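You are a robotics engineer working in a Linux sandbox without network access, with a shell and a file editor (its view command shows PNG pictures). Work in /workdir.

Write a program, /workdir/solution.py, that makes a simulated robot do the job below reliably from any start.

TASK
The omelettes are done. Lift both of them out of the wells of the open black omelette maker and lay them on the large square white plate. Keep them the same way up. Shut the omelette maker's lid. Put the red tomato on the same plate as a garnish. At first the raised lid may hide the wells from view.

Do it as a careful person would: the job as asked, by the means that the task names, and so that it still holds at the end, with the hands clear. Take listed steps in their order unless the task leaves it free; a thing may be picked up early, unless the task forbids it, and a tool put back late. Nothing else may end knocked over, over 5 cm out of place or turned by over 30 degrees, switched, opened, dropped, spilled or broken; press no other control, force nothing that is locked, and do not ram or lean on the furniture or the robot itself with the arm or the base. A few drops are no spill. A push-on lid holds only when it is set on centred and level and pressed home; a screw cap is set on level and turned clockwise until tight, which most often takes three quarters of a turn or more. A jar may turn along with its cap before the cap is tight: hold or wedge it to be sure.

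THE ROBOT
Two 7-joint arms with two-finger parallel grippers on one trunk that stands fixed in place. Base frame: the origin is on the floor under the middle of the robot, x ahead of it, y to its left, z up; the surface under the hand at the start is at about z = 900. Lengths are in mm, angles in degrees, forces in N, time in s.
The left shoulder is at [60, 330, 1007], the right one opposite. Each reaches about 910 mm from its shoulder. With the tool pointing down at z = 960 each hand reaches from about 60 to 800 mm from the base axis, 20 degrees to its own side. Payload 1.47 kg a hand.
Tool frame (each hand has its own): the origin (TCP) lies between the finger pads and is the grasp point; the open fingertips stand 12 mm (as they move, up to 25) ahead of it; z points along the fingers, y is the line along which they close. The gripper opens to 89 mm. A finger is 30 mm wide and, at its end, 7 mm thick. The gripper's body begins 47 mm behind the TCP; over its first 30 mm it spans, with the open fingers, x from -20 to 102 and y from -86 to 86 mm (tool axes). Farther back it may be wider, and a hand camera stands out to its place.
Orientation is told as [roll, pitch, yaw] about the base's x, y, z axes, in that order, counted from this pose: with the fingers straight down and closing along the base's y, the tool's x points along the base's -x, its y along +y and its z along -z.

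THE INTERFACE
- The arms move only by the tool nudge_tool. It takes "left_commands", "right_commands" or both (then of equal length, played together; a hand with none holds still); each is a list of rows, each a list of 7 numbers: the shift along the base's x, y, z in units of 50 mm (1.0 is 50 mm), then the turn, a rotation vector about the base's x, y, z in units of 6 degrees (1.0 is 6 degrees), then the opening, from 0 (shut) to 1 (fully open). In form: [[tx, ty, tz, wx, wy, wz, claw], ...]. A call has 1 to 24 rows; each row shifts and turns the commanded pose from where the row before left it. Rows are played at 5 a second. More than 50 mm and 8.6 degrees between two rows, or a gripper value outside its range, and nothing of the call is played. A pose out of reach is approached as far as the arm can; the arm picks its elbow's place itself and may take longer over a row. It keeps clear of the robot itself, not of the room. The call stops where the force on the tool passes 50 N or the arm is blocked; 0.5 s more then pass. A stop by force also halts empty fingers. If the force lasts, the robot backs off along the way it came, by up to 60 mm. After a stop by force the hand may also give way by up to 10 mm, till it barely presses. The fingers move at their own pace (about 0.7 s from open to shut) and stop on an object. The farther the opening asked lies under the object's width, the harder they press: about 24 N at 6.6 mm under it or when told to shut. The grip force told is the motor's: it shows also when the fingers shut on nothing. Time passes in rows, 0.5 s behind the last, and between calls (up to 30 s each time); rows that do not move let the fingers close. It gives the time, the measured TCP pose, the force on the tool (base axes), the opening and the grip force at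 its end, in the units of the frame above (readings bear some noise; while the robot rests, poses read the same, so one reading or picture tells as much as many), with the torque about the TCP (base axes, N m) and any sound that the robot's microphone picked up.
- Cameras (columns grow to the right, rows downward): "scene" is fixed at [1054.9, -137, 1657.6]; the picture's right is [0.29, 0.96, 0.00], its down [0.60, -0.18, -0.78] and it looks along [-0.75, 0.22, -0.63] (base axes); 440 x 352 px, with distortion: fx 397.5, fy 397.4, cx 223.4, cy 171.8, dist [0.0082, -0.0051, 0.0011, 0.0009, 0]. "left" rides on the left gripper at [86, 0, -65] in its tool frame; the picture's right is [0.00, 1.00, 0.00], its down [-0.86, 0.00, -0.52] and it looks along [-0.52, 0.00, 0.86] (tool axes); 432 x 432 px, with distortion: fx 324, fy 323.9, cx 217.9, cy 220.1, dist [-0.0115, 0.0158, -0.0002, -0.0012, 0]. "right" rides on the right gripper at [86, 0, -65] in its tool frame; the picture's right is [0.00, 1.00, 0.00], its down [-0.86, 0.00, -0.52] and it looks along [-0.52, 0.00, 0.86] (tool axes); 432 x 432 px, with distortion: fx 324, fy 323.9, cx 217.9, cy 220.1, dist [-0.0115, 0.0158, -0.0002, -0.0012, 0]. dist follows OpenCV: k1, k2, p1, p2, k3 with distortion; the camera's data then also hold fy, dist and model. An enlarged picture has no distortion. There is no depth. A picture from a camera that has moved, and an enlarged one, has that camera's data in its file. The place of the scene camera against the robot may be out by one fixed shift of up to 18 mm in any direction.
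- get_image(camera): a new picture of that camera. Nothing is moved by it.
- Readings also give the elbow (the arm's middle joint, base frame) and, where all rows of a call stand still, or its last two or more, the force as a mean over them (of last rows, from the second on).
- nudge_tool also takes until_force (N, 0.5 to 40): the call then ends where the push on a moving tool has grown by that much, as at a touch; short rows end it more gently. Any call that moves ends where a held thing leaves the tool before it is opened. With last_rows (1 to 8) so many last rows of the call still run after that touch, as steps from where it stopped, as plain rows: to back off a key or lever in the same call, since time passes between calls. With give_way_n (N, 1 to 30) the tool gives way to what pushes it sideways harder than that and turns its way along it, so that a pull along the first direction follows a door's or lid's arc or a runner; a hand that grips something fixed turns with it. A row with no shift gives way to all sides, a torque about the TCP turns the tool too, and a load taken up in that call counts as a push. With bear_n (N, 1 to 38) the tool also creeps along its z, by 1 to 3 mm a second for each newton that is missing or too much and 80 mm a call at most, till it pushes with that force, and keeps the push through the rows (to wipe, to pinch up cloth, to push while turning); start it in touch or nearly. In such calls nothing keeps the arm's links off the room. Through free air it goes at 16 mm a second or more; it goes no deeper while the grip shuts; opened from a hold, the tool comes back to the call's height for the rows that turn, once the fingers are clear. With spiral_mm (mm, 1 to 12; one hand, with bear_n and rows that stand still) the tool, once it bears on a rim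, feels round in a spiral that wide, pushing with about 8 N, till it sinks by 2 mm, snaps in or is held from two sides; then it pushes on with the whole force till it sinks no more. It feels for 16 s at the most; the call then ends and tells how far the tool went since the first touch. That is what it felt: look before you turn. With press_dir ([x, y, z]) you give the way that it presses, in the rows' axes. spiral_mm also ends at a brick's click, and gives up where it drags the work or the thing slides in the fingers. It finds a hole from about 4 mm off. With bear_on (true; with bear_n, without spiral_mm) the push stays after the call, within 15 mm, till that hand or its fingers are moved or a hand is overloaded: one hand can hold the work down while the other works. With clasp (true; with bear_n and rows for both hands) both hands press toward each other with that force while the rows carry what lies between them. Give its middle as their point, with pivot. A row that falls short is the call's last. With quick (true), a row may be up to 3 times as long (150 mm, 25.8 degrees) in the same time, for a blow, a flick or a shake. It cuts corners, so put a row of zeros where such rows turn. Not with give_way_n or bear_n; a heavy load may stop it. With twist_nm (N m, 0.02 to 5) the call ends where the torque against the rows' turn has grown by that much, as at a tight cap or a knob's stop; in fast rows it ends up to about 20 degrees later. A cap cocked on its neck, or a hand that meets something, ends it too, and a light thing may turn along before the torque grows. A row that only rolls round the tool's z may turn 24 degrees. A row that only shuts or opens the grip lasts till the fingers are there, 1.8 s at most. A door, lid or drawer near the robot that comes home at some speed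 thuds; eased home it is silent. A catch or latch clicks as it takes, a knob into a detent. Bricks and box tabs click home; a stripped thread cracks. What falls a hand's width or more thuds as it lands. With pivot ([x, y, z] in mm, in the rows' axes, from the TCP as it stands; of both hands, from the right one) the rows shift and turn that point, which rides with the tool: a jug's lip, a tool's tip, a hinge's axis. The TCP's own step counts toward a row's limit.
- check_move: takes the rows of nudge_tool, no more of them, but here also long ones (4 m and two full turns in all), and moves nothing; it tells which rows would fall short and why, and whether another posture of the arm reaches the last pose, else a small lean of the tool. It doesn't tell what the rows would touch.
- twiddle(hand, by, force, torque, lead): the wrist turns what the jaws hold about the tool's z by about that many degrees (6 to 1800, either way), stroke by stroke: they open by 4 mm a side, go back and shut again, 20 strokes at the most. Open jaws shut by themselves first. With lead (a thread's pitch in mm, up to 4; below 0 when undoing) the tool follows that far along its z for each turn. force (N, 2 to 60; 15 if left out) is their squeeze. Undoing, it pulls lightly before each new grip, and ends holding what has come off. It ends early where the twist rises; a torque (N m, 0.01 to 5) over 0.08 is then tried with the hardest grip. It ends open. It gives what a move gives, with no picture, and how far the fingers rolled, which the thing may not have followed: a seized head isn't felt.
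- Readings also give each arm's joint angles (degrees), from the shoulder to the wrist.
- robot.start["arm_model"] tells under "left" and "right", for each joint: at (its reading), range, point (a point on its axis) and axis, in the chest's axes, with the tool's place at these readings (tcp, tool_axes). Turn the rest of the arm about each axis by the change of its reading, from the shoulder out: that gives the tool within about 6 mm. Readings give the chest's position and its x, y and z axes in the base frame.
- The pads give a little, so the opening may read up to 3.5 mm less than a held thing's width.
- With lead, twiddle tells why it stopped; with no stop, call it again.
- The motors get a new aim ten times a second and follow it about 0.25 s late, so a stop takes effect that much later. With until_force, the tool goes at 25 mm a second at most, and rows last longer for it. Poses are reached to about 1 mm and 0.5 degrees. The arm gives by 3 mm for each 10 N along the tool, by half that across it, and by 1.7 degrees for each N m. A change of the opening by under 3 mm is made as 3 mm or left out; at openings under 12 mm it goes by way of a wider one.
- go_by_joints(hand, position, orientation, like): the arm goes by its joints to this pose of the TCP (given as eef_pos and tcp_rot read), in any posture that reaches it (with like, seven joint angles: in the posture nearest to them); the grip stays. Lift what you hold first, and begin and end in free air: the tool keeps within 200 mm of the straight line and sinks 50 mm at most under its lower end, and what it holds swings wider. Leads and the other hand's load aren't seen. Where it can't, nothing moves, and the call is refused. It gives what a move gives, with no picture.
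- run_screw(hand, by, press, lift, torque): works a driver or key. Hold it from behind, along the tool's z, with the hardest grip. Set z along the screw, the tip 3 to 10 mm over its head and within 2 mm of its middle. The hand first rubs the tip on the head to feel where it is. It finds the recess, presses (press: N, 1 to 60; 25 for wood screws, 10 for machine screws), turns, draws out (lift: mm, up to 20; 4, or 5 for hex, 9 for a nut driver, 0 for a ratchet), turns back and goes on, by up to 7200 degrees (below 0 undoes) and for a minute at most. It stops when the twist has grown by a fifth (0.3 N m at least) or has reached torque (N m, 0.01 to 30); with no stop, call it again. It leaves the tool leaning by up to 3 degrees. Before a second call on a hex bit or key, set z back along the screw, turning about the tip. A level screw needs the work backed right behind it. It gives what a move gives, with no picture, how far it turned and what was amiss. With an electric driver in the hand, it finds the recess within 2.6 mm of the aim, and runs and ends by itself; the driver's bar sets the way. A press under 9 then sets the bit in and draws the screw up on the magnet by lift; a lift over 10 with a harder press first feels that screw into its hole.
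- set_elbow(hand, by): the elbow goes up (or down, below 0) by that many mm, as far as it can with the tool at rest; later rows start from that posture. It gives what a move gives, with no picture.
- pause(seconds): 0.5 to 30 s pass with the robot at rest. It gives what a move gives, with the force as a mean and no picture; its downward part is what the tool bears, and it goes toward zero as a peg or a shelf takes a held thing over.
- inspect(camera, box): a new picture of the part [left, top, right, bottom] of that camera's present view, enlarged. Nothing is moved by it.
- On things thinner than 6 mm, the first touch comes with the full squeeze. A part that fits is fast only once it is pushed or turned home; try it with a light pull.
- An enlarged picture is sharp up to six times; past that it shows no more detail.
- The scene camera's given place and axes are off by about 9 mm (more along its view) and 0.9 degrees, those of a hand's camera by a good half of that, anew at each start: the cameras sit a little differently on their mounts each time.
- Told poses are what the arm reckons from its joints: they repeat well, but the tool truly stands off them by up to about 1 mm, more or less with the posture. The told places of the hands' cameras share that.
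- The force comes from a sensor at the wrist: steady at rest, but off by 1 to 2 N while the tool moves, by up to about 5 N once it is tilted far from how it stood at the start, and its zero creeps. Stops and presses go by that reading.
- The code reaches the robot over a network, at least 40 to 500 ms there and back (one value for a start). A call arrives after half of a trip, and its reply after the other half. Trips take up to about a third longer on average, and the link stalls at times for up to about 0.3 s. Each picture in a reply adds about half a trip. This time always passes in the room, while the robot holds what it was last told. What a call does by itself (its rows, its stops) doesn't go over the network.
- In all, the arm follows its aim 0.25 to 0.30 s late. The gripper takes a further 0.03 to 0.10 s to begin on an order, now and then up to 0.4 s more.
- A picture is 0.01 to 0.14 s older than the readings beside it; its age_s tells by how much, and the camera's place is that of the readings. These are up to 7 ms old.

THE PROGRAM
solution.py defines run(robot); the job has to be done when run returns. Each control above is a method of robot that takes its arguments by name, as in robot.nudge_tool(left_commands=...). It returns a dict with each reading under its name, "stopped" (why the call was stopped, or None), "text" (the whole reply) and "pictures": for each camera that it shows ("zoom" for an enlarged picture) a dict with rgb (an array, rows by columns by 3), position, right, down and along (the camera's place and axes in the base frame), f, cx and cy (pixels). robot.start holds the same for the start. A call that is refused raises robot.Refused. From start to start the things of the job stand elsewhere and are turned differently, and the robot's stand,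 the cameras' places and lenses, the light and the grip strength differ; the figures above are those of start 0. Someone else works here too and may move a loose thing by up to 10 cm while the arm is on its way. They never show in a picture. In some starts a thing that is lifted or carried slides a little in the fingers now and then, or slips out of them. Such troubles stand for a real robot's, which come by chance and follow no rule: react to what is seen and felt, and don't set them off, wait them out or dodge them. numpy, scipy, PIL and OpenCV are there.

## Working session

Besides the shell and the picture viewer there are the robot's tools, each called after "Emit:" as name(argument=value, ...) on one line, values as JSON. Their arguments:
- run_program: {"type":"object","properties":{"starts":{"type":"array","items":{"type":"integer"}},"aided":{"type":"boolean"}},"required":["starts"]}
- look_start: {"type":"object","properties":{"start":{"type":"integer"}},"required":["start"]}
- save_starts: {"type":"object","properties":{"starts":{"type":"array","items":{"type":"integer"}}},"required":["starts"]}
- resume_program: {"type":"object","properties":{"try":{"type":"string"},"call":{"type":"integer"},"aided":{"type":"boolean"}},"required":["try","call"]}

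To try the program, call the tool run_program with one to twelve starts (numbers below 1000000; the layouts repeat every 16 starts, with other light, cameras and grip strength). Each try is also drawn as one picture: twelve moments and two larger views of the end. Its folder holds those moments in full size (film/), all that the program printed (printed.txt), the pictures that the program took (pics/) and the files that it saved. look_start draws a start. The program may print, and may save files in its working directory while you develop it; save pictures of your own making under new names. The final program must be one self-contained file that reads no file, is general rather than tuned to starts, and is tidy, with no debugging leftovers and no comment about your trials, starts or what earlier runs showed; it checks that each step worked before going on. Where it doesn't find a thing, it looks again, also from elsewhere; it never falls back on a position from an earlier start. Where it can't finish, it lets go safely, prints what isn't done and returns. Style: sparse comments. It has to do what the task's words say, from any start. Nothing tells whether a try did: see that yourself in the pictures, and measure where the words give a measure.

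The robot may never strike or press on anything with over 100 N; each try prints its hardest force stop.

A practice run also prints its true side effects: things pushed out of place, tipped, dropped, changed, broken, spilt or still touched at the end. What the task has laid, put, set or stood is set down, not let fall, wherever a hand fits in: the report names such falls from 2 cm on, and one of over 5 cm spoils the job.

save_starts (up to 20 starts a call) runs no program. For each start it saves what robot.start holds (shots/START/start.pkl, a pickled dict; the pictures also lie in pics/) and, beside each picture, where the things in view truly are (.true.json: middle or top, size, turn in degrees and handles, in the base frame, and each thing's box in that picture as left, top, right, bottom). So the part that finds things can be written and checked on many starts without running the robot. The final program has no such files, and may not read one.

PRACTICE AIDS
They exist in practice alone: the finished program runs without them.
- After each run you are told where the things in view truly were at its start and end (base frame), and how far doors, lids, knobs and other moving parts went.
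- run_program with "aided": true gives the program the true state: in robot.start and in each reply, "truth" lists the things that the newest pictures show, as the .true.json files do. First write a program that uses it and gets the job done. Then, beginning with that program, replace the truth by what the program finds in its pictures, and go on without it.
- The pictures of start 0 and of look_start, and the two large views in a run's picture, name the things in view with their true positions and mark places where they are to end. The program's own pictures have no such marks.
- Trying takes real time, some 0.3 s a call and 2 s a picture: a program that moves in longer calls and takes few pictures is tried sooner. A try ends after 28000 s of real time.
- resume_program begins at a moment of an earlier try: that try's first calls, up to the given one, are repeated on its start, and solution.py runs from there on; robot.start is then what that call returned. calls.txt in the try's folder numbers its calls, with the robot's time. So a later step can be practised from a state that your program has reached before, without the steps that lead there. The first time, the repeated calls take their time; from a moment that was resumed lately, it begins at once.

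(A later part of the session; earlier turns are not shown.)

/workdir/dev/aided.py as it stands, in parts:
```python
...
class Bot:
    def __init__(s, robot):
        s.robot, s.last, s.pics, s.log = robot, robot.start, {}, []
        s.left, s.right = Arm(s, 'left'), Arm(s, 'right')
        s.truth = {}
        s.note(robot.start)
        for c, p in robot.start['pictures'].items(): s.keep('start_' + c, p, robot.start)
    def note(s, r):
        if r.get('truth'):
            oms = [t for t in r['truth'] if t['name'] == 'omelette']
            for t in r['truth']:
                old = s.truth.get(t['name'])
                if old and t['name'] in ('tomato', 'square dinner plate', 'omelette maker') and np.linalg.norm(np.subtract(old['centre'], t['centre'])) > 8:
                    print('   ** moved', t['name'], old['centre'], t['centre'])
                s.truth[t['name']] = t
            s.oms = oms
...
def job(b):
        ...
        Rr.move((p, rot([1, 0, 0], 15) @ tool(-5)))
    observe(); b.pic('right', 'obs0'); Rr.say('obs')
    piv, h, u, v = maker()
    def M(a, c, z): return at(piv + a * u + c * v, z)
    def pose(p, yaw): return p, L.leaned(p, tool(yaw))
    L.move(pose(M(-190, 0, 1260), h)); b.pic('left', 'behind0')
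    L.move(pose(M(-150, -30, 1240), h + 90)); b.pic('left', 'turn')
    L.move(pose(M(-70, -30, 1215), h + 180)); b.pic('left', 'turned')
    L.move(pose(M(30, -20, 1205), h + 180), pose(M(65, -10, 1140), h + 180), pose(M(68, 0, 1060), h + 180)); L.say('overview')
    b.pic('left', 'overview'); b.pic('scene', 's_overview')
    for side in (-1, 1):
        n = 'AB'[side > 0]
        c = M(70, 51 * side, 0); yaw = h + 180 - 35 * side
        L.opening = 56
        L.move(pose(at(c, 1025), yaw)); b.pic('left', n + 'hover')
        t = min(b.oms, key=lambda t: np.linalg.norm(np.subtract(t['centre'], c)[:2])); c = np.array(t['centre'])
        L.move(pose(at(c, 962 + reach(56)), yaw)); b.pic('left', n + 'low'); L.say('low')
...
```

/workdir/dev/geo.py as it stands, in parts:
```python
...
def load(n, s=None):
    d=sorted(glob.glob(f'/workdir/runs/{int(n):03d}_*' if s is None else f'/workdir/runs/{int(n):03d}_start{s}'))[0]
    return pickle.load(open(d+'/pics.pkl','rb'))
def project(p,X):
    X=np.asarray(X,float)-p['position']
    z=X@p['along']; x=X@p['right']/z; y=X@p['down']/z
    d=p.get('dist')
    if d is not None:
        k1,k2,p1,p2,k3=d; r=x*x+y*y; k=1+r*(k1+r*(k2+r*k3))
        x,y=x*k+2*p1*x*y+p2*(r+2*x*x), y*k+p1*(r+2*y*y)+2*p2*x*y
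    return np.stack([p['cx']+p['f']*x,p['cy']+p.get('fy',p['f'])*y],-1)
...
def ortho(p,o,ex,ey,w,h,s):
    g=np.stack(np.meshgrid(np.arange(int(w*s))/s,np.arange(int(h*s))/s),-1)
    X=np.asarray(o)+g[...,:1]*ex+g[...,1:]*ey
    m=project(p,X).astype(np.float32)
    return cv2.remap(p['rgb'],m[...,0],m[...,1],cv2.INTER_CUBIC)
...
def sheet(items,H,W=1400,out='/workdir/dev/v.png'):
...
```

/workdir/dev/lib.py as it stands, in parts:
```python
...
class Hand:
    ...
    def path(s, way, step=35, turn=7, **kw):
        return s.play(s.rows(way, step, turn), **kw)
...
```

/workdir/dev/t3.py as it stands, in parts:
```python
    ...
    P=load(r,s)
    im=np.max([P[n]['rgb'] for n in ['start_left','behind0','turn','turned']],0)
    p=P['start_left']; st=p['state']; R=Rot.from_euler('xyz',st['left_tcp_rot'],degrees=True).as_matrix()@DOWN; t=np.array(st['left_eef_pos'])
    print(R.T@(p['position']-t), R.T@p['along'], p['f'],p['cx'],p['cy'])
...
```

View /workdir/dev/v.png

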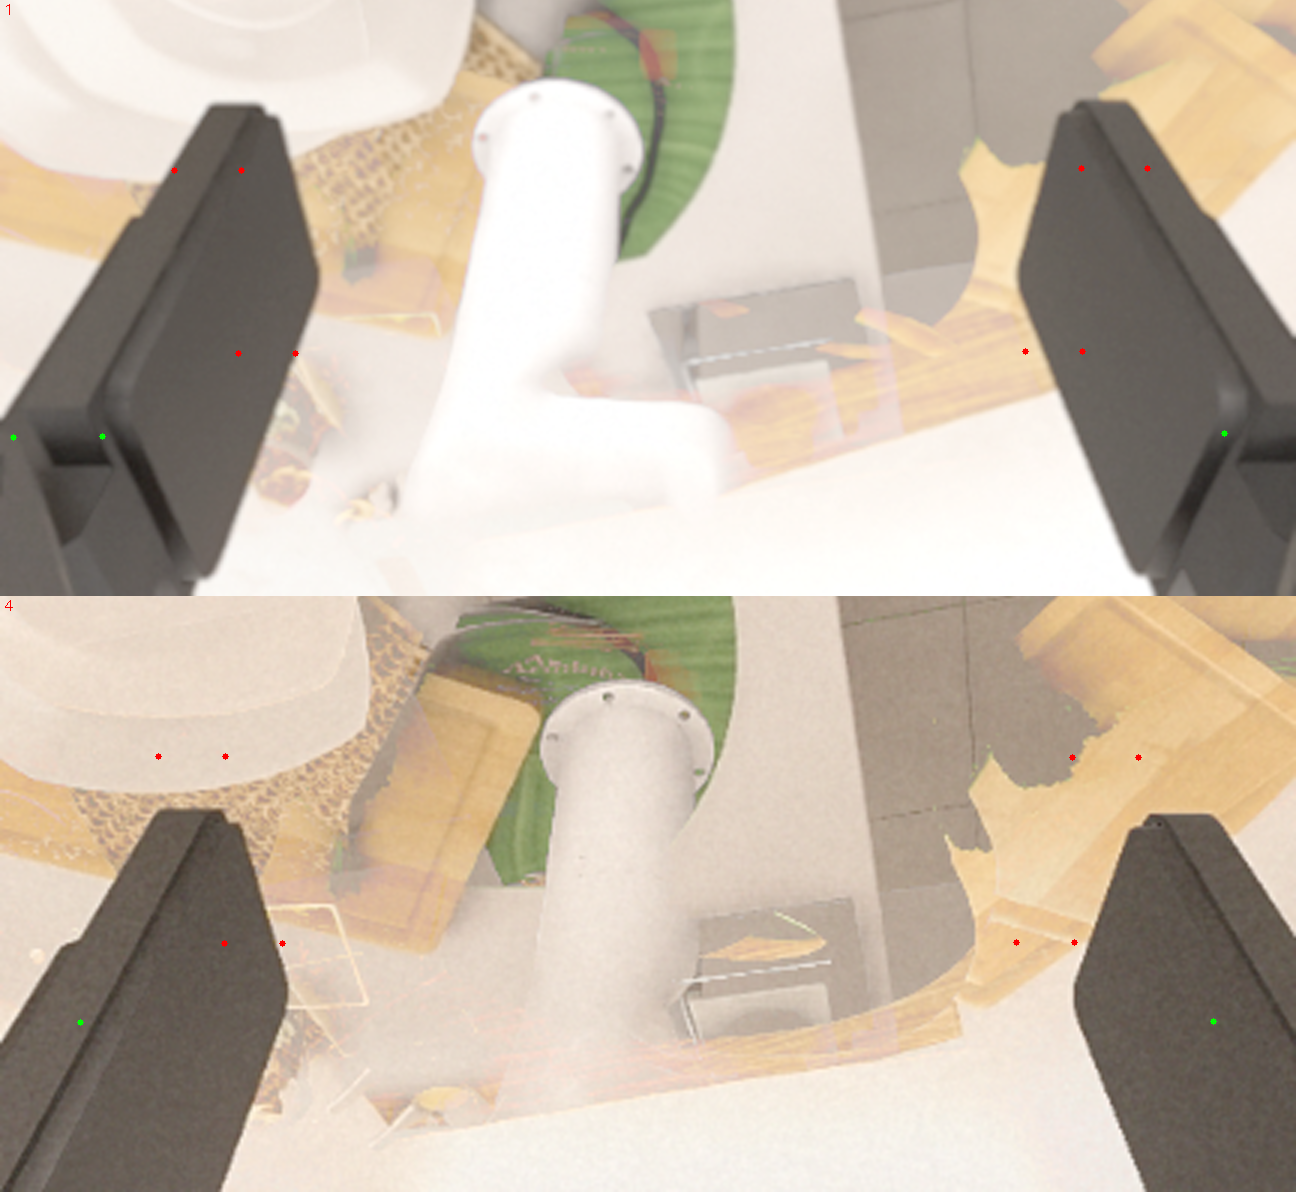

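```bash
cd /workdir; cat > dev/t4.py <<'EOF'
import sys; sys.path.insert(0,'/workdir/dev')
from geo import *
import itertools, time
from scipy.spatial.transform import Rotation as Rot
from scipy.optimize import minimize
DOWN=np.diag([-1.,1,-1])
def reach(w): return math.sqrt(55**2-(w/2-9)**2)-30
def sample(layer,uv):
    m=uv.astype(np.float32); sh=m.shape[:-1]; m=m.reshape(-1,sh[-1],2)
    return cv2.remap(layer,m[...,0],m[...,1],cv2.INTER_LINEAR,borderMode=cv2.BORDER_REPLICATE).reshape(sh)
def search(score,centre,span,first=9,rounds=5):
    centre,span=np.array(centre,float),np.array(span,float)
    for k in range(rounds):
        n=first if k==0 else 5
        g=centre+np.array(list(itertools.product(np.linspace(-1,1,n),repeat=len(span))))*span
        s=score(g,k); centre=g[np.argmax(s)]; span=span*2.2/(n-1)
    return centre,s.max()
def finger_edges(w,m):
    t=reach(w); y=w/2
    a,b,c,d,e=m
    L=[([15,y+a,t-14],[15,y+a,t-2]),([15,y+6,t+b],[15,y+3,t+b]),([10,y+c,t+d],[-10,y+c,t+d]),([-e,y+c,t-4],[-e,y+c,t-24])]
    P=[];T=[]
    for sg in(1,-1):
        for p,q in L:
            p=np.array(p)*[1,sg,1];q=np.array(q)*[1,sg,1]
            pts=np.linspace(p,q,10); P.append(pts); T.append(pts+sg*(q-p)*.01)
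    return np.vstack(P),np.vstack(T)
def edge(p,layer,P,T,gap):
    a=project(p,P); t=project(p,T)-a; n=t[...,::-1]*[1,-1]/np.linalg.norm(t,axis=-1,keepdims=True)
    return sample(layer,a-gap*n)-sample(layer,a+gap*n)
def prep(p,st,side,im):
    R=Rot.from_euler('xyz',st[side+'_tcp_rot'],degrees=True).as_matrix()@DOWN; t=np.array(st[side+'_eef_pos'])
    q=dict(p); q['position']=R.T@(p['position']-t)
    for k in('right','down','along'): q[k]=R.T@p[k]
    g=im.max(-1).astype(np.float32)
    lev=np.median(g[-30:,:40])
    return q,np.clip(g/lev,1,3).astype(np.float32),st[side+'_width']
def fit(q,layer,w,m):
    P,T=finger_edges(w,m)
    def score(g,k):
        gap=[7,3,2,1.5,1,1,1][k]; l=cv2.GaussianBlur(layer,(0,0),gap*.6)
        return edge(q,l,P-g[:,None],T-g[:,None],gap).mean(-1)
    return search(score,[0,0,0],[14,14,14],15,7)
if __name__=='__main__':
  D=[]
  for s in range(32):
    st=pickle.load(open(f'shots/{s}/start.pkl','rb'))
    for side in('left','right'):
        p=st['pictures'][side]; D.append(prep(p,st,side,p['rgb']))
  m=np.array([7.5,0,0,-.5,14.])
  for it in range(3):
    F=[fit(*d,m) for d in D]; O=np.array([f[0] for f in F])
    print(m.round(2),O.mean(0).round(2),O.std(0).round(2),np.percentile([f[1] for f in F],[0,10,50]).round(2))
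    Ls=[cv2.GaussianBlur(d[1],(0,0),.8) for d in D]
    def tot(m):
        r=0
        for d,l,o in zip(D,Ls,O):
            P,T=finger_edges(d[2],m); r+=edge(d[0],l,P-o,T-o,1.2).mean()
        return -r
    m=minimize(tot,m,method='Powell',options=dict(xtol=.02,ftol=1e-4)).x
  items=[]
  for i in [0,1,8,9,20,21,40,41]:
    q,l,w=D[i]; st=pickle.load(open(f'shots/{i//2}/start.pkl','rb')); im=st['pictures'][['left','right'][i%2]]['rgb']
    big=cv2.resize(im,None,fx=2,fy=2); P,T=finger_edges(w,m)
    for a in project(q,P-O[i]): cv2.circle(big,tuple(((a+.5)*2-.5).round().astype(int)),1,(255,0,0),-1)
    items.append((i,big[500:]))
  sheet(items,290)
EOF
time python dev/t4.py
```

```text
[ 7.5  0.   0.  -0.5 14. ] [ 0.87  0.89 -0.17] [4.04 3.69 5.14] [0.43 0.59 1.03]
[ 7.57 -0.1  -0.06 -0.42 13.83] [ 0.83  0.92 -0.12] [3.91 3.76 5.11] [0.45 0.62 1.07]
[ 7.59 -0.15 -0.07 -0.4  13.8 ] [ 0.83  0.92 -0.12] [3.89 3.77 5.12] [0.45 0.62 1.06]
real	0m16.515s
user	0m15.635s
sys	0m1.260s
```

View /workdir/dev/v.png

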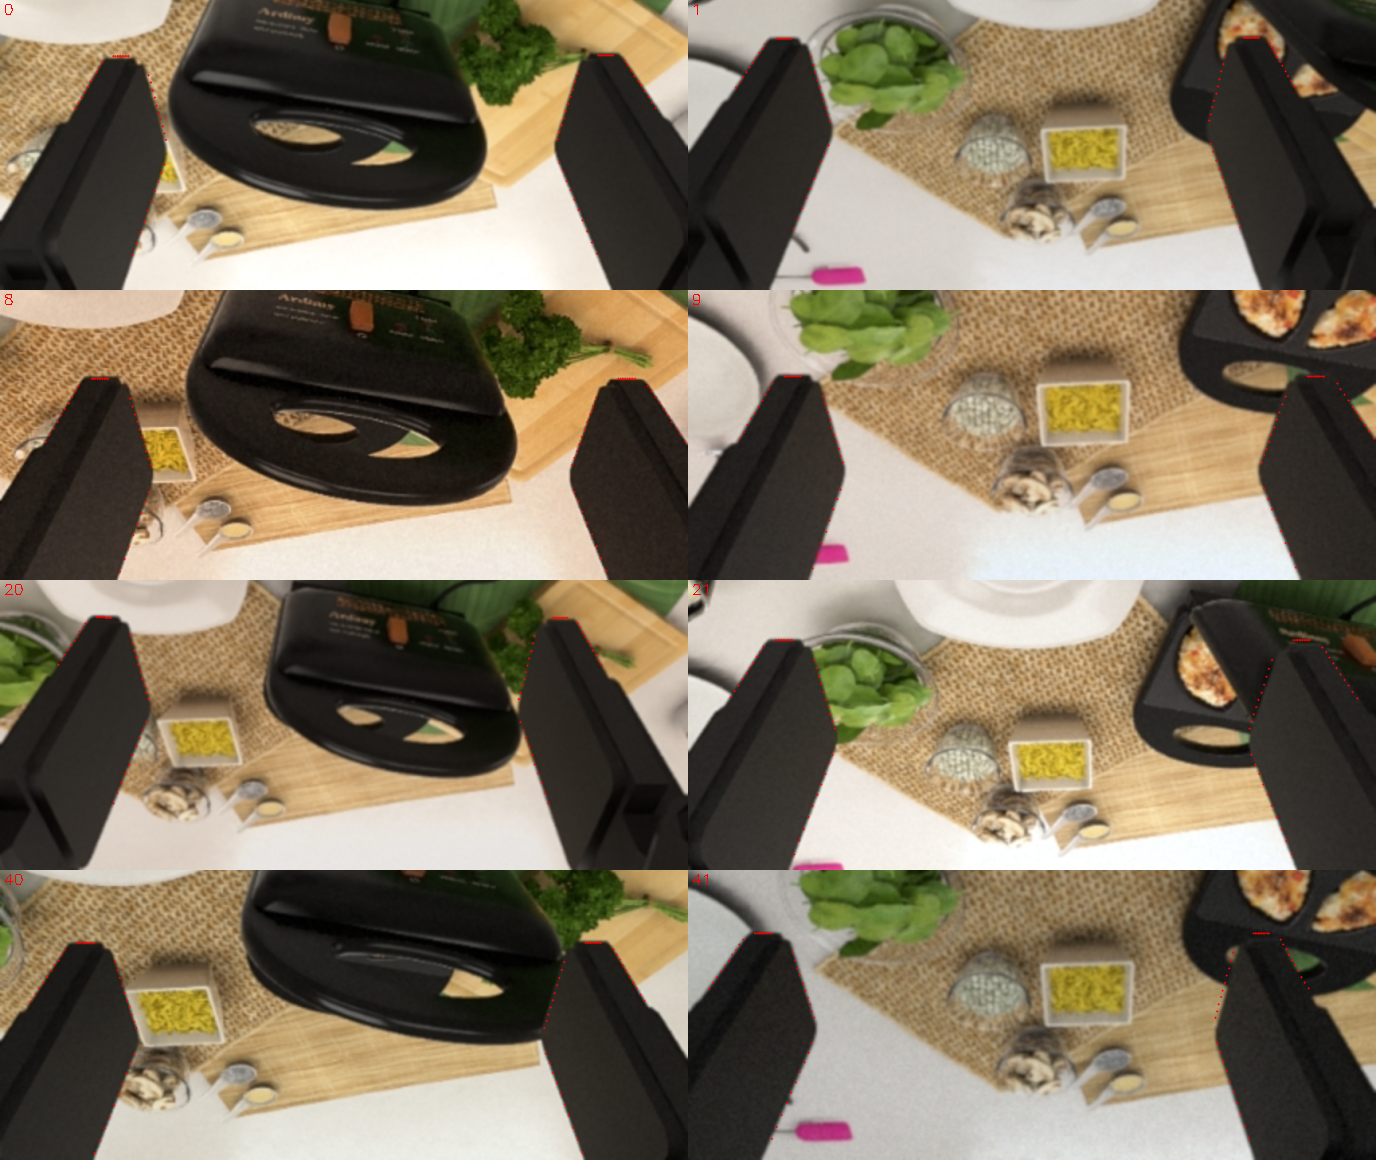

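```bash
cd /workdir; cat > dev/t5.py <<'EOF'
import sys; sys.path.insert(0,'/workdir/dev')
from t4 import *
RUNS=[(15,7),(16,1),(16,2),(16,3),(16,4),(16,5),(16,11)]
m=np.array([7.6,-.1,0,-.4,13.8])
def calib(P,names,side,mode=4):
    p=P[names[0]]; q,layer,w=prep(p,p['state'],side,np.max([P[n]['rgb'] for n in names],0))
    o,_=fit(q,layer,w,m); E,T=finger_edges(w,m); l=cv2.GaussianBlur(layer,(0,0),.8)
    def cam(x):
        c=dict(q); c['position']=q['position']+x[:3]; rv=np.radians(x[3]*q['along']+x[4]*q['right']+x[5]*q['down']); Q=Rot.from_rotvec(rv).as_matrix()
        for k in('right','down','along'): c[k]=Q@q[k]
        return c,Q
    def f(x):
        x=np.r_[x,np.zeros(6-len(x))]
        return -edge(cam(x)[0],l,E,T,1.2).mean()+2e-3*(x[3:]**2).sum()
    x=minimize(f,np.r_[o,np.zeros(mode-3)],method='Nelder-Mead',options=dict(xatol=.01,fatol=1e-5,initial_simplex=np.r_[o,np.zeros(mode-3)]+np.vstack([np.zeros(mode),.4*np.eye(mode)]))).x
    x=np.r_[x,np.zeros(6-len(x))]
    return x,cam(x)[1],-f(x)
def corrected(p,side,x,Q):
    R=Rot.from_euler('xyz',p['state'][side+'_tcp_rot'],degrees=True).as_matrix()@DOWN
    c=dict(p); c['position']=p['position']+R@x[:3]
    for k in('right','down','along'): c[k]=R@Q@R.T@p[k]
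    return c
def omel(p,c,z=951):
    im=ortho(p,[c[0]-90,c[1]-90,z],np.array([1.,0,0]),np.array([0,1.,0]),180,180,2).astype(np.float32)
    g=cv2.GaussianBlur(im,(0,0),1)
    warm=g[...,0]-g[...,2]
    mask=((warm>35)&(g[...,0]>80)|(g[...,0]>170)).astype(np.uint8)
    mask=cv2.morphologyEx(mask,cv2.MORPH_OPEN,np.ones((5,5),np.uint8))
    cs=[k for k in cv2.findContours(mask,cv2.RETR_EXTERNAL,cv2.CHAIN_APPROX_NONE)[0] if cv2.pointPolygonTest(k,(180,180),True)>-10]
    k=max(cs,key=cv2.contourArea); M=cv2.moments(k)
    cen=np.array([M['m10'],M['m01']])/M['m00']/2+c[:2]-90
    ang=.5*math.degrees(math.atan2(2*M['mu11'],M['mu20']-M['mu02']))
    im=im.astype(np.uint8); cv2.drawContours(im,[k],0,(0,255,0),1)
    return cen,ang,M['m00']/4,im
if __name__=='__main__':
  items=[]
  for r,s in RUNS:
    P=load(r,s)
    oms=sorted([t for t in P['overview']['truth'] if t['name']=='omelette'],key=lambda t:t['centre'][1])
    for mode in(3,4,6):
        x,Q,sc=calib(P,['start_left','behind0','turn','turned'],'left',mode)
        out=[]
        for i,n in enumerate('AB'):
            c=np.array(oms[i]['centre']); a=math.radians(-12.8+35*(1-2*i)); e=np.array([[math.cos(a),math.sin(a)],[-math.sin(a),math.cos(a)]])
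            for nm in('overview',n+'hover',n+'low'):
                cen,ang,area,im=omel(corrected(P[nm],'left',x,Q),c)
                out.append('%5.1f %5.1f %3.0f'%(*(e@(cen-c[:2])),ang))
                if mode==4 and nm!=n+'low': items.append((f'{s} {area:.0f}',im))
        print('%2d'%s,mode,x.round(1),'%.2f'%sc,' |'.join(out))
  sheet(items,175)
EOF
python dev/t5.py
```

```text
 7 3 [-3.1  0.6 -7.8  0.   0.   0. ] 1.09   3.3   1.4  23 |  3.3   1.3  23 |  4.0   1.4  24 |  2.0   2.4 -50 |  1.2   2.9 -50 | -3.0   6.1 -63
 7 4 [-2.9  0.1 -7.6 -0.6  0.   0. ] 1.32   4.4   1.7  24 |  3.5   1.8  24 |  4.2   1.8  24 |  1.2   2.8 -49 |  1.4   3.4 -49 | -2.9   6.5 -63
 7 6 [-2.9  0.7 -7.5 -0.5 -0.  -0.2] 1.32   4.4   2.0  24 |  3.4   2.0  24 |  4.2   1.8  24 |  1.1   3.0 -50 |  1.3   3.5 -50 | -2.9   6.5 -63
 1 3 [-1.4 -1.  -9.3  0.   0.   0. ] 1.43   1.2  -0.5  24 |  1.3  -1.0  24 |  1.7  -1.2  24 |  1.2  -1.0 -49 |  1.3   0.1 -49 | -0.1   0.6 -53
 1 4 [-1.4 -0.9 -9.4  0.2  0.   0. ] 1.45   0.9  -0.7  24 |  1.3  -1.2  24 |  1.7  -1.3  24 |  1.4  -1.0 -49 |  1.3  -0.0 -50 | -0.2   0.5 -53
 1 6 [-1.2 -0.9 -9.2  0.2 -0.1 -0. ] 1.45   0.8  -0.5  24 |  1.2  -1.2  24 |  1.6  -1.3  24 |  1.2  -1.1 -49 |  1.1  -0.0 -50 | -0.3   0.5 -53
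 2 3 [-1.6  3.2  6.9  0.   0.   0. ] 1.40   1.1  -2.3  24 |  1.4  -2.4  24 |  2.1  -2.2  24 |  3.7  -2.1 -49 |  2.8  -1.4 -49 |  3.6  -2.7 -48
 2 4 [-1.6  3.3  6.9  0.1  0.   0. ] 1.42   0.9  -2.4  24 |  1.5  -2.5  24 |  2.2  -2.3  24 |  3.9  -2.1 -49 |  2.9  -1.5 -49 |  3.6  -2.8 -48
 2 6 [-1.5  3.2  7.1  0.1 -0.1  0. ] 1.42   0.8  -2.3  24 |  1.4  -2.5  24 |  2.1  -2.3  24 |  3.8  -2.2 -49 |  2.8  -1.6 -49 |  3.6  -2.7 -48
 3 3 [1.6 0.3 1.6 0.  0.  0. ] 1.39   4.2   2.6  24 |  3.7   2.8  24 |  3.7   2.6  24 | -0.4   3.2 -50 |  1.2   3.5 -50 |-14.9   6.4 -56
 3 4 [1.6 0.5 1.6 0.2 0.  0. ] 1.44   3.9   2.5  24 |  3.7   2.6  23 |  3.7   2.6  24 | -0.1   3.1 -50 |  1.2   3.4 -50 |-14.8   6.4 -56
 3 6 [ 1.7  0.5  1.7  0.2 -0.1 -0. ] 1.44   3.7   2.7  24 |  3.5   2.6  23 |  3.6   2.6  23 | -0.3   2.9 -50 |  1.0   3.3 -50 |-14.9   6.4 -56
 4 3 [ 0.4 -3.6  7.1  0.   0.   0. ] 1.32   3.2  -0.5  24 |  3.7  -0.3  24 |  3.5  -0.1  24 |  2.6   1.5 -50 |  2.7   1.1 -49 |  3.5   1.3 -49
 4 4 [ 0.5 -3.8  7.1 -0.3  0.   0. ] 1.43   3.6  -0.4  24 |  3.7  -0.1  24 |  3.5   0.0  24 |  2.2   1.7 -49 |  2.7   1.3 -49 |  3.5   1.4 -49
 4 6 [ 0.7 -3.5  7.4 -0.2 -0.2 -0.1] 1.43   3.3   0.0  24 |  3.3   0.0  24 |  3.2   0.0  24 |  1.7   1.6 -49 |  2.4   1.4 -49 |  3.2   1.4 -49
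 5 3 [ 1.1 -3.1  5.7  0.   0.   0. ] 1.46   4.8  -1.0  24 |  5.1  -0.5  24 |  5.4  -0.6  24 |  3.6   2.4 -50 |  4.2   1.0 -50 |  3.9   2.7 -54
 5 4 [ 1.1 -3.   5.7  0.1  0.   0. ] 1.46   4.7  -1.0  24 |  5.1  -0.6  24 |  5.4  -0.7  24 |  3.7   2.4 -50 |  4.3   0.9 -50 |  3.9   2.6 -54
 5 6 [ 1.1 -3.1  5.8  0.  -0.   0.1] 1.47   4.6  -1.0  24 |  5.0  -0.6  24 |  5.4  -0.7  24 |  3.6   2.3 -50 |  4.1   0.9 -50 |  3.9   2.6 -54
11 3 [ 3.   2.3 -2.5  0.   0.   0. ] 1.14   3.5  -2.1  24 |  5.0  -1.8  24 |  5.3  -1.3  24 |  4.5   1.4 -50 |  3.7   0.5 -49 |  3.6   2.4 -53
11 4 [ 3.   1.9 -2.6 -0.5  0.   0. ] 1.36   4.2  -1.8  24 |  4.9  -1.3  24 |  5.2  -1.0  24 |  3.7   1.7 -49 |  3.7   1.0 -49 |  3.5   2.7 -52
11 6 [ 2.9  2.2 -2.7 -0.4  0.1 -0.1] 1.36   4.3  -1.8  24 |  5.1  -1.3  24 |  5.3  -1.0  24 |  3.8   1.8 -49 |  3.8   1.0 -49 |  3.5   2.7 -53
```

View /workdir/dev/v.png

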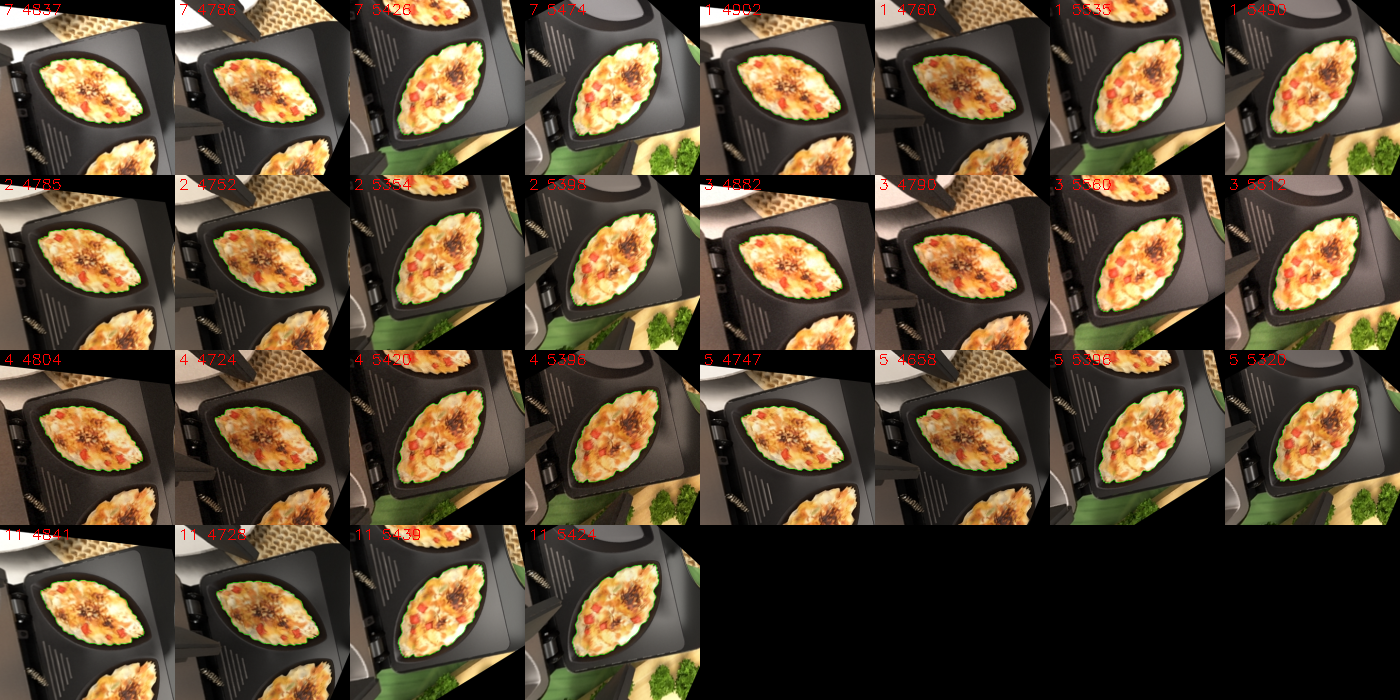

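```bash
cd /workdir; cat > dev/t6.py <<'EOF'
import sys; sys.path.insert(0,'/workdir/dev')
from t5 import *
items=[]
for r,s in [(16,3),(16,2),(15,7)]:
    P=load(r,s); x,Q,sc=calib(P,['start_left','behind0','turn','turned'],'left',4)
    for n in('Alow','Blow'):
        p=corrected(P[n],'left',x,Q); st=p['state']; R=Rot.from_euler('xyz',st['left_tcp_rot'],degrees=True).as_matrix()@DOWN; t=np.array(st['left_eef_pos'])
        im=(255*(p['rgb']/255.)**0.6).astype(np.uint8); big=cv2.resize(im,None,fx=2,fy=2)
        E,T=finger_edges(st['left_width'],m)
        for a in project(p,t+E@R.T): cv2.circle(big,tuple(((a+.5)*2-.5).round().astype(int)),1,(255,0,0),-1)
        for a in project(p,t+np.linspace([-50,0,33],[50,0,33],21)@R.T): cv2.circle(big,tuple(((a+.5)*2-.5).round().astype(int)),2,(0,0,255),-1)
        items.append((f'{s} {n}',big[150:750,200:660]))
sheet(items,600)
EOF
python dev/t6.py
```

```text
(no output)
```

View /workdir/dev/v.png

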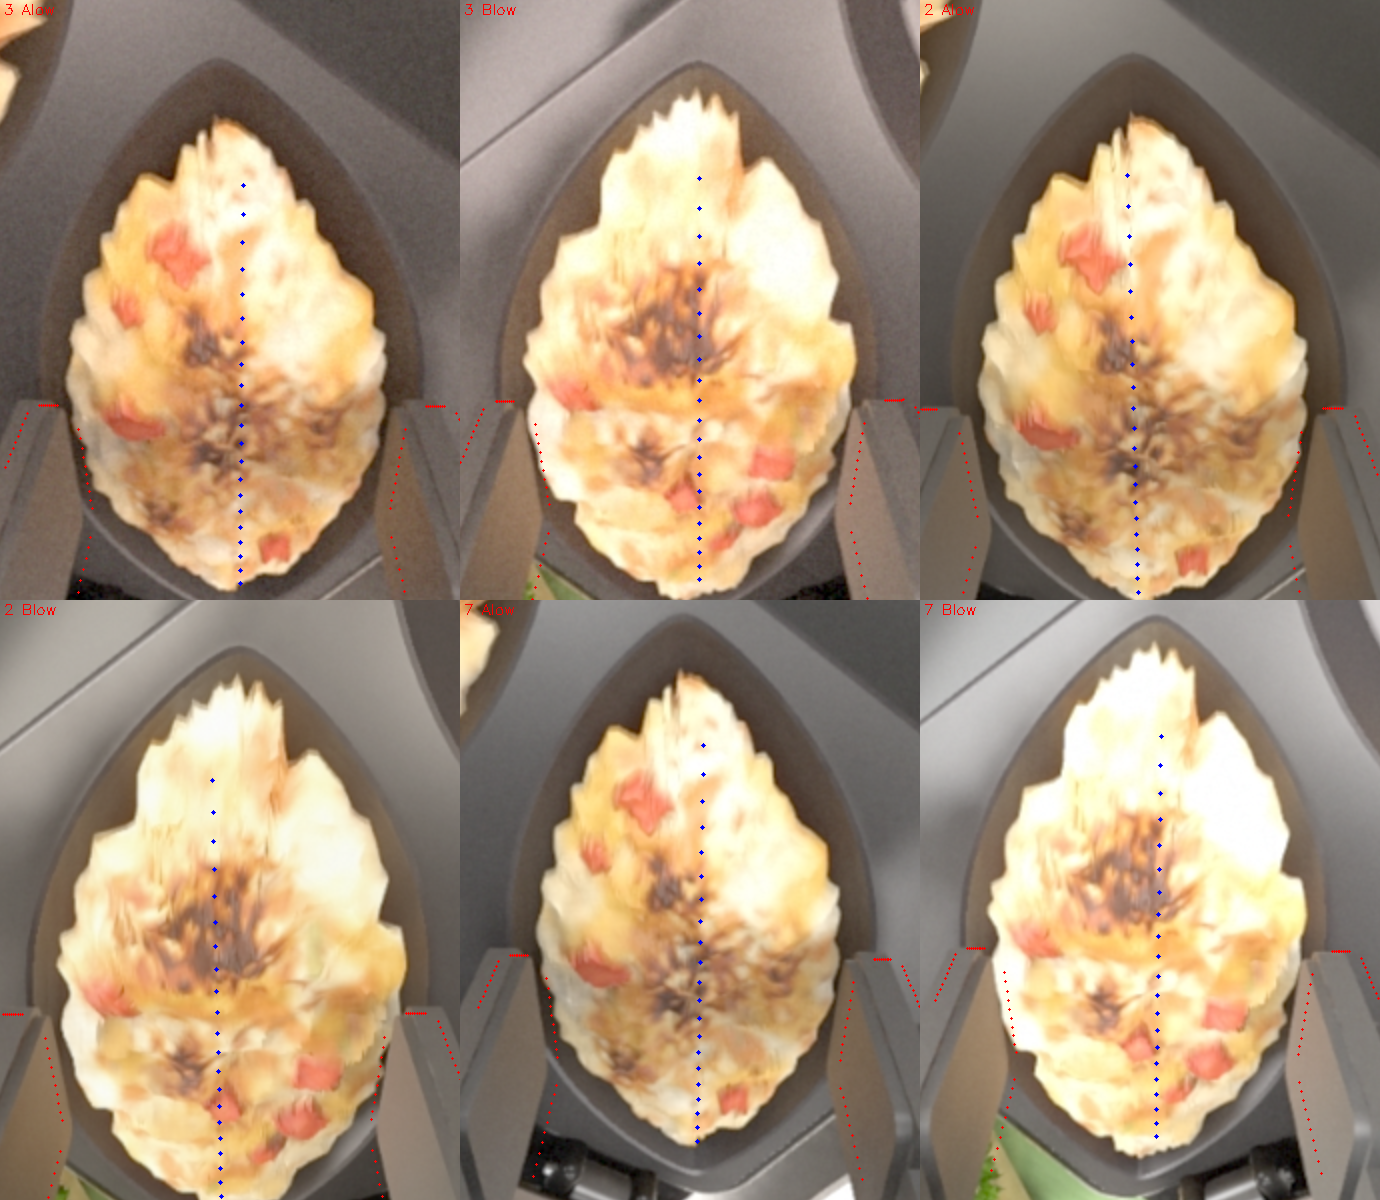

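```bash
cd /workdir; cat > dev/t7.py <<'EOF'
import sys; sys.path.insert(0,'/workdir/dev')
from t5 import *
np.set_printoptions(precision=2,suppress=True,linewidth=150)
for r,s in [(16,3),(16,2)]:
    P=load(r,s)
    for n in ['start_left','behind0','turn','turned','overview','Ahover','Alow','Aover','Aplaced','Bhover','Blow','Bplaced','behind1','shut2']:
        p=P[n]; q,layer,w=prep(p,p['state'],'left',p['rgb'])
        o,sc=fit(q,layer,w,m)
        print(s,n.ljust(10),q['position'],q['along']*57.3,q['right']*57.3,w,'fit',o,q['position']+o,round(sc,2))
EOF
python dev/t7.py
```

```text
3 start_left [ 86.2    1.25 -64.1 ] [-29.68  -0.03  49.02] [-0.04 57.3   0.02] 88.9 fit [1.6  0.33 1.63] [ 87.8    1.58 -62.47] 1.36
3 behind0    [ 86.3    1.66 -64.01] [-29.72   0.01  48.99] [ 0.09 57.3   0.04] 88.9 fit [ 1.54 -0.33  1.69] [ 87.84   1.33 -62.32] 1.34
3 turn       [ 85.24  -0.13 -64.45] [-29.68  -0.1   49.02] [-0.07 57.3   0.07] 88.9 fit [2.49 1.87 1.72] [ 87.73   1.74 -62.73] 1.0
3 turned     [ 86.44  -1.05 -64.3 ] [-29.67  -0.03  49.02] [ 0.04 57.3   0.06] 88.9 fit [1.59 2.63 1.68] [ 88.02   1.58 -62.61] 0.83
3 overview   [ 85.9   -0.97 -64.45] [-29.56  -0.01  49.08] [-0.03 57.3  -0.  ] 88.9 fit [1.82 2.6  1.5 ] [ 87.72   1.63 -62.95] 0.96
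3 Ahover     [ 87.12  -0.62 -63.99] [-29.56  -0.06  49.08] [-0.12 57.3   0.  ] 56.2 fit [0.73 2.38 0.78] [ 87.86   1.76 -63.21] 0.44
3 Alow       [ 86.42  -1.64 -63.55] [-29.62   0.11  49.06] [ 0.27 57.3   0.04] 56.2 fit [-12.37   2.82  -9.89] [ 74.06   1.18 -73.44] 0.14
3 Aover      [ 87.14  -0.96 -64.1 ] [-29.56   0.    49.09] [-0.05 57.3  -0.04] 28.5 fit [1.91 2.48 2.85] [ 89.05   1.52 -61.24] 0.66
3 Aplaced    [ 86.69  -0.82 -64.6 ] [-29.58   0.06  49.08] [-0.03 57.3  -0.08] 52.3 fit [1.27 2.2  1.52] [ 87.96   1.38 -63.08] 0.94
3 Bhover     [ 86.09  -0.7  -64.1 ] [-29.58  -0.1   49.07] [-0.03 57.3   0.11] 56.6 fit [-0.96  3.25 11.06] [ 85.13   2.56 -53.04] 0.17
3 Blow       [ 85.59  -0.73 -63.95] [-29.63  -0.08  49.05] [-0.07 57.3   0.06] 56.6 fit [-11.16   1.67  -5.67] [ 74.43   0.94 -69.61] 0.16
3 Bplaced    [ 86.01  -1.17 -65.  ] [-29.55  -0.03  49.09] [ 0.01 57.3   0.03] 51.9 fit [1.9  2.69 1.86] [ 87.91   1.52 -63.14] 0.94
3 behind1    [ 86.69   1.15 -64.15] [-29.69   0.03  49.01] [ 0.02 57.3  -0.03] 48.8 fit [-5.99  2.06 16.31] [ 80.7    3.21 -47.84] 0.0
3 shut2      [ 86.32   0.59 -64.25] [-29.59   0.06  49.07] [ 0.01 57.3  -0.07] 47.2 fit [ 2.67  0.68 16.68] [ 88.98   1.26 -47.57] 0.0
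2 start_left [ 86.2   -0.94 -64.5 ] [-29.62  -0.03  49.05] [ 0.06 57.3   0.08] 88.8 fit [-1.59  3.15  6.96] [ 84.61   2.21 -57.54] 1.23
2 behind0    [ 85.74  -0.59 -64.05] [-29.64   0.01  49.04] [ 0.06 57.3   0.03] 88.8 fit [-1.1   2.73  6.52] [ 84.64   2.13 -57.53] 1.32
2 turn       [ 86.93  -0.41 -64.4 ] [-29.59  -0.03  49.07] [-0.02 57.3   0.03] 88.8 fit [-2.32  2.7   6.76] [ 84.61   2.29 -57.65] 1.03
2 turned     [ 86.88   0.7  -64.  ] [-29.63   0.02  49.04] [ 0.03 57.3  -0.01] 88.8 fit [-2.24  1.32  6.68] [ 84.64   2.02 -57.32] 0.86
2 overview   [ 86.51   0.9  -63.7 ] [-29.63   0.07  49.04] [ 0.06 57.3  -0.04] 88.8 fit [-1.78  1.1   6.05] [ 84.74   2.   -57.65] 0.91
2 Ahover     [ 86.06   1.03 -64.7 ] [-29.58   0.04  49.07] [-0.01 57.3  -0.06] 55.9 fit [-1.65  1.21  7.25] [ 84.42   2.25 -57.45] 0.51
2 Alow       [ 86.18   0.82 -64.35] [-29.61   0.09  49.05] [ 0.1  57.3  -0.04] 55.9 fit [-13.72   0.9   -5.05] [ 72.45   1.72 -69.4 ] 0.16
2 Aover      [ 85.98   0.95 -64.7 ] [-29.64   0.07  49.04] [ 0.06 57.3  -0.06] 28.9 fit [-0.07  1.23 10.93] [ 85.91   2.18 -53.77] 0.57
2 Aplaced    [ 86.28   0.64 -64.65] [-29.57   0.06  49.08] [ 0.06 57.3  -0.03] 51.6 fit [-1.45  1.44  6.72] [ 84.83   2.08 -57.93] 1.07
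2 Bhover     [ 87.15  -0.19 -64.1 ] [-29.63   0.01  49.04] [ 0.1  57.3   0.05] 55.6 fit [-2.4   2.25  6.79] [ 84.75   2.07 -57.3 ] 0.47
2 Blow       [ 86.91   0.21 -64.06] [-29.58   0.05  49.07] [ 0.07 57.3  -0.02] 55.6 fit [13.05 12.95 13.21] [ 99.96  13.16 -50.85] 0.26
2 Bplaced    [ 87.01   0.58 -65.4 ] [-29.57   0.08  49.08] [ 0.08 57.3  -0.04] 51.6 fit [-1.94  1.48  7.21] [ 85.06   2.06 -58.19] 1.09
2 behind1    [ 86.25  -0.76 -64.2 ] [-29.65   0.08  49.03] [ 0.08 57.3  -0.05] 51.6 fit [-0.9   2.87  6.45] [ 85.35   2.11 -57.75] 0.5
2 shut2      [ 86.48  -0.44 -64.05] [-29.81   0.13  48.94] [ 0.06 57.3  -0.11] 47.5 fit [-1.5   2.55  8.13] [ 84.98   2.11 -55.92] 0.55
```

```bash
cd /workdir; cat > dev/t8.py <<'EOF'
import sys; sys.path.insert(0,'/workdir/dev')
from t5 import *
np.set_printoptions(precision=1,suppress=True,linewidth=150)
def tcp(p,side): return np.array(p['state'][side+'_eef_pos']),Rot.from_euler('xyz',p['state'][side+'_tcp_rot'],degrees=True).as_matrix()@DOWN
def mount(P,names,side):
    x,Q,sc=calib(P,names,side,4); p=P[names[0]]; q,_,_=prep(p,p['state'],side,p['rgb'])
    return q['position']+x[:3],{k:Q@q[k] for k in('right','down','along')}
def fixed(p,side,mt):
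    t,R=tcp(p,side); c=dict(p); c['position']=t+R@mt[0]
    for k in mt[1]: c[k]=R@mt[1][k]
    return c
def prepared(r,s):
    P=load(r,s); mt={'left':mount(P,['start_left','behind0','turn','turned'],'left'),'right':mount(P,['start_right','obs0'],'right')}
    for n,p in P.items():
        if n=='log' or p['rgb'].shape[0]!=432: continue
        side=min(mt,key=lambda sd:np.linalg.norm(tcp(p,sd)[0]-p['position'])); P[n]=fixed(p,side,mt[side])
    return P
if __name__=='__main__':
  A={}
  for r,s in RUNS:
    P=A[s]=prepared(r,s)
    oms=sorted([t for t in P['overview']['truth'] if t['name']=='omelette'],key=lambda t:t['centre'][1])
    out=[]
    for i,n in enumerate('AB'):
        c=np.array(oms[i]['centre']); a=math.radians(-12.8+35*(1-2*i)); e=np.array([[math.cos(a),math.sin(a)],[-math.sin(a),math.cos(a)]])
        for nm in('overview',n+'hover'):
            cen,ang,area,im=omel(P[nm],c)
            out.append('%5.1f %5.1f %3.0f'%(*(e@(cen-c[:2])),ang))
    print('%2d'%s,' |'.join(out))
  pickle.dump(A,open('/tmp/A.pkl','wb'))
  items=[]
  for s in(1,3,11):
    P=A[s]; t=[t for t in P['overview']['truth']+P['behind0']['truth'] if t['name']=='omelette maker lid'][0]
    piv=np.array(t['pivot']); v=-np.array(t['axis']); v/=np.linalg.norm(v); u=np.cross(v,[0,0,1]); u/=np.linalg.norm(u); th=math.radians(99); e=u*math.cos(th)+np.array([0,0,1])*math.sin(th); n=-u*math.sin(th)+np.array([0,0,1])*math.cos(th)
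    for nm in('start_left','behind0'):
        im=ortho(P[nm],piv+8*n-140*v+240*e,v,-e,280,340,1.5); im=(255*(im/255.)**0.6).astype(np.uint8)
        for k in range(0,340,20): cv2.line(im,(0,int(k*1.5)),(8,int(k*1.5)),(255,0,0),1)
        for k in range(0,280,20): cv2.line(im,(int(k*1.5),0),(int(k*1.5),8),(255,0,0),1)
        items.append((f'{s} {nm}',im))
  sheet(items,510,1300)
EOF
python dev/t8.py
```

```text
 7   2.6  -0.5  24 |  3.4  -0.5  24 |  2.4   0.5 -49 |  2.8   0.5 -49
 1   1.4  -0.2  24 |  2.4   0.3  24 |  1.1   0.2 -49 |  1.0   0.4 -50
 2   1.5  -0.4  24 |  1.6  -0.3  24 |  1.9  -0.5 -49 |  1.7  -0.7 -49
 3   2.7   0.8  24 |  2.2   0.7  24 |  1.1   1.3 -50 |  0.9   1.2 -50
 4   1.9  -0.7  24 |  2.2  -0.2  24 |  2.0  -0.2 -49 |  2.5  -0.9 -49
 5   2.7   0.3  24 |  3.0   0.7  23 |  1.6   1.1 -50 |  2.6   0.4 -50
11   2.6  -0.2  24 |  2.7  -0.5  24 |  1.6   0.6 -49 |  1.9   0.5 -49
```

View /workdir/dev/v.png

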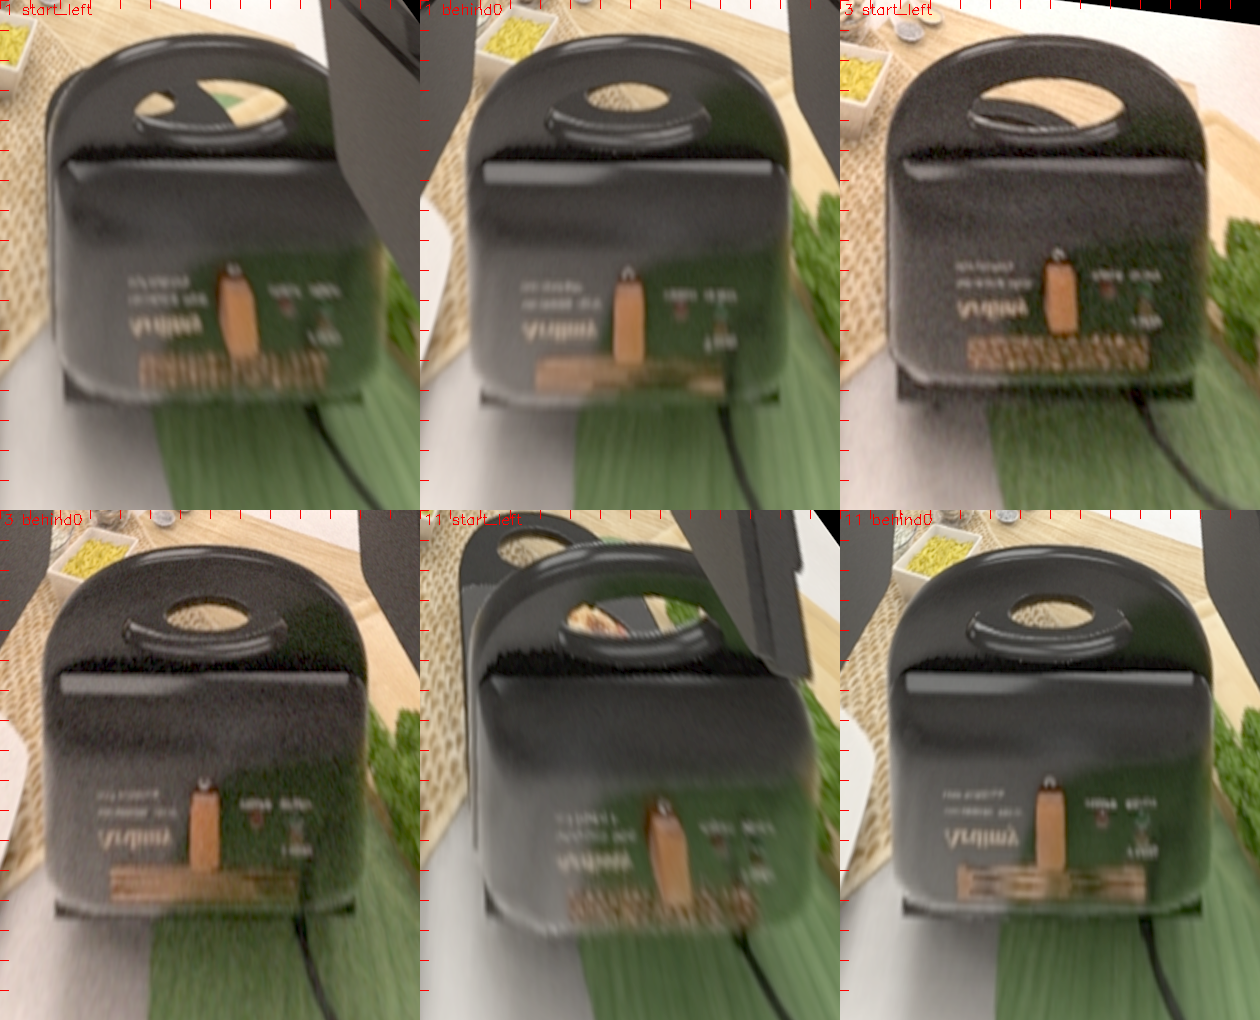

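```bash
cd /workdir; cat > dev/t9.py <<'EOF'
import sys; sys.path.insert(0,'/workdir/dev')
from t8 import *
A=pickle.load(open('/tmp/A.pkl','rb'))
items=[]
def outline(a=np.radians(np.arange(0,360,4.)),R=330,c=124,k=24):
    # four arcs joined by a smooth maximum
    d=np.array([(c-R)*np.cos(a-j*np.pi/2)+np.sqrt(R*R-((c-R)*np.sin(a-j*np.pi/2))**2) for j in range(4)])
    r=(d**-k).sum(0)**(-1/k)
    return np.c_[r*np.cos(a),r*np.sin(a),0*a]
for s,nm in[(1,'start_right'),(3,'start_right'),(7,'obs0'),(4,'obs0'),(5,'start_right'),(11,'obs0')]:
    P=A[s]; t=[t for t in P[nm]['truth'] if t['name']=='square dinner plate'][0]; c=np.array(t['centre']); c[2]=926
    y=math.radians(t['yaw']-90); ex=np.array([math.cos(y),math.sin(y),0]); ey=np.cross([0,0,1],ex)
    im=ortho(P[nm],c-150*ex-150*ey,ey,ex,300,300,1.5); im=np.clip((im-np.percentile(im,8))*2.2,0,255).astype(np.uint8)
    for a in outline(): cv2.circle(im,(int((a[1]+150)*1.5+.5),int((a[0]+150)*1.5+.5)),0,(255,0,0),-1)
    items.append((f'{s} {nm}',im))
sheet(items,450)
EOF
python dev/t9.py
```

```text
(no output)
```

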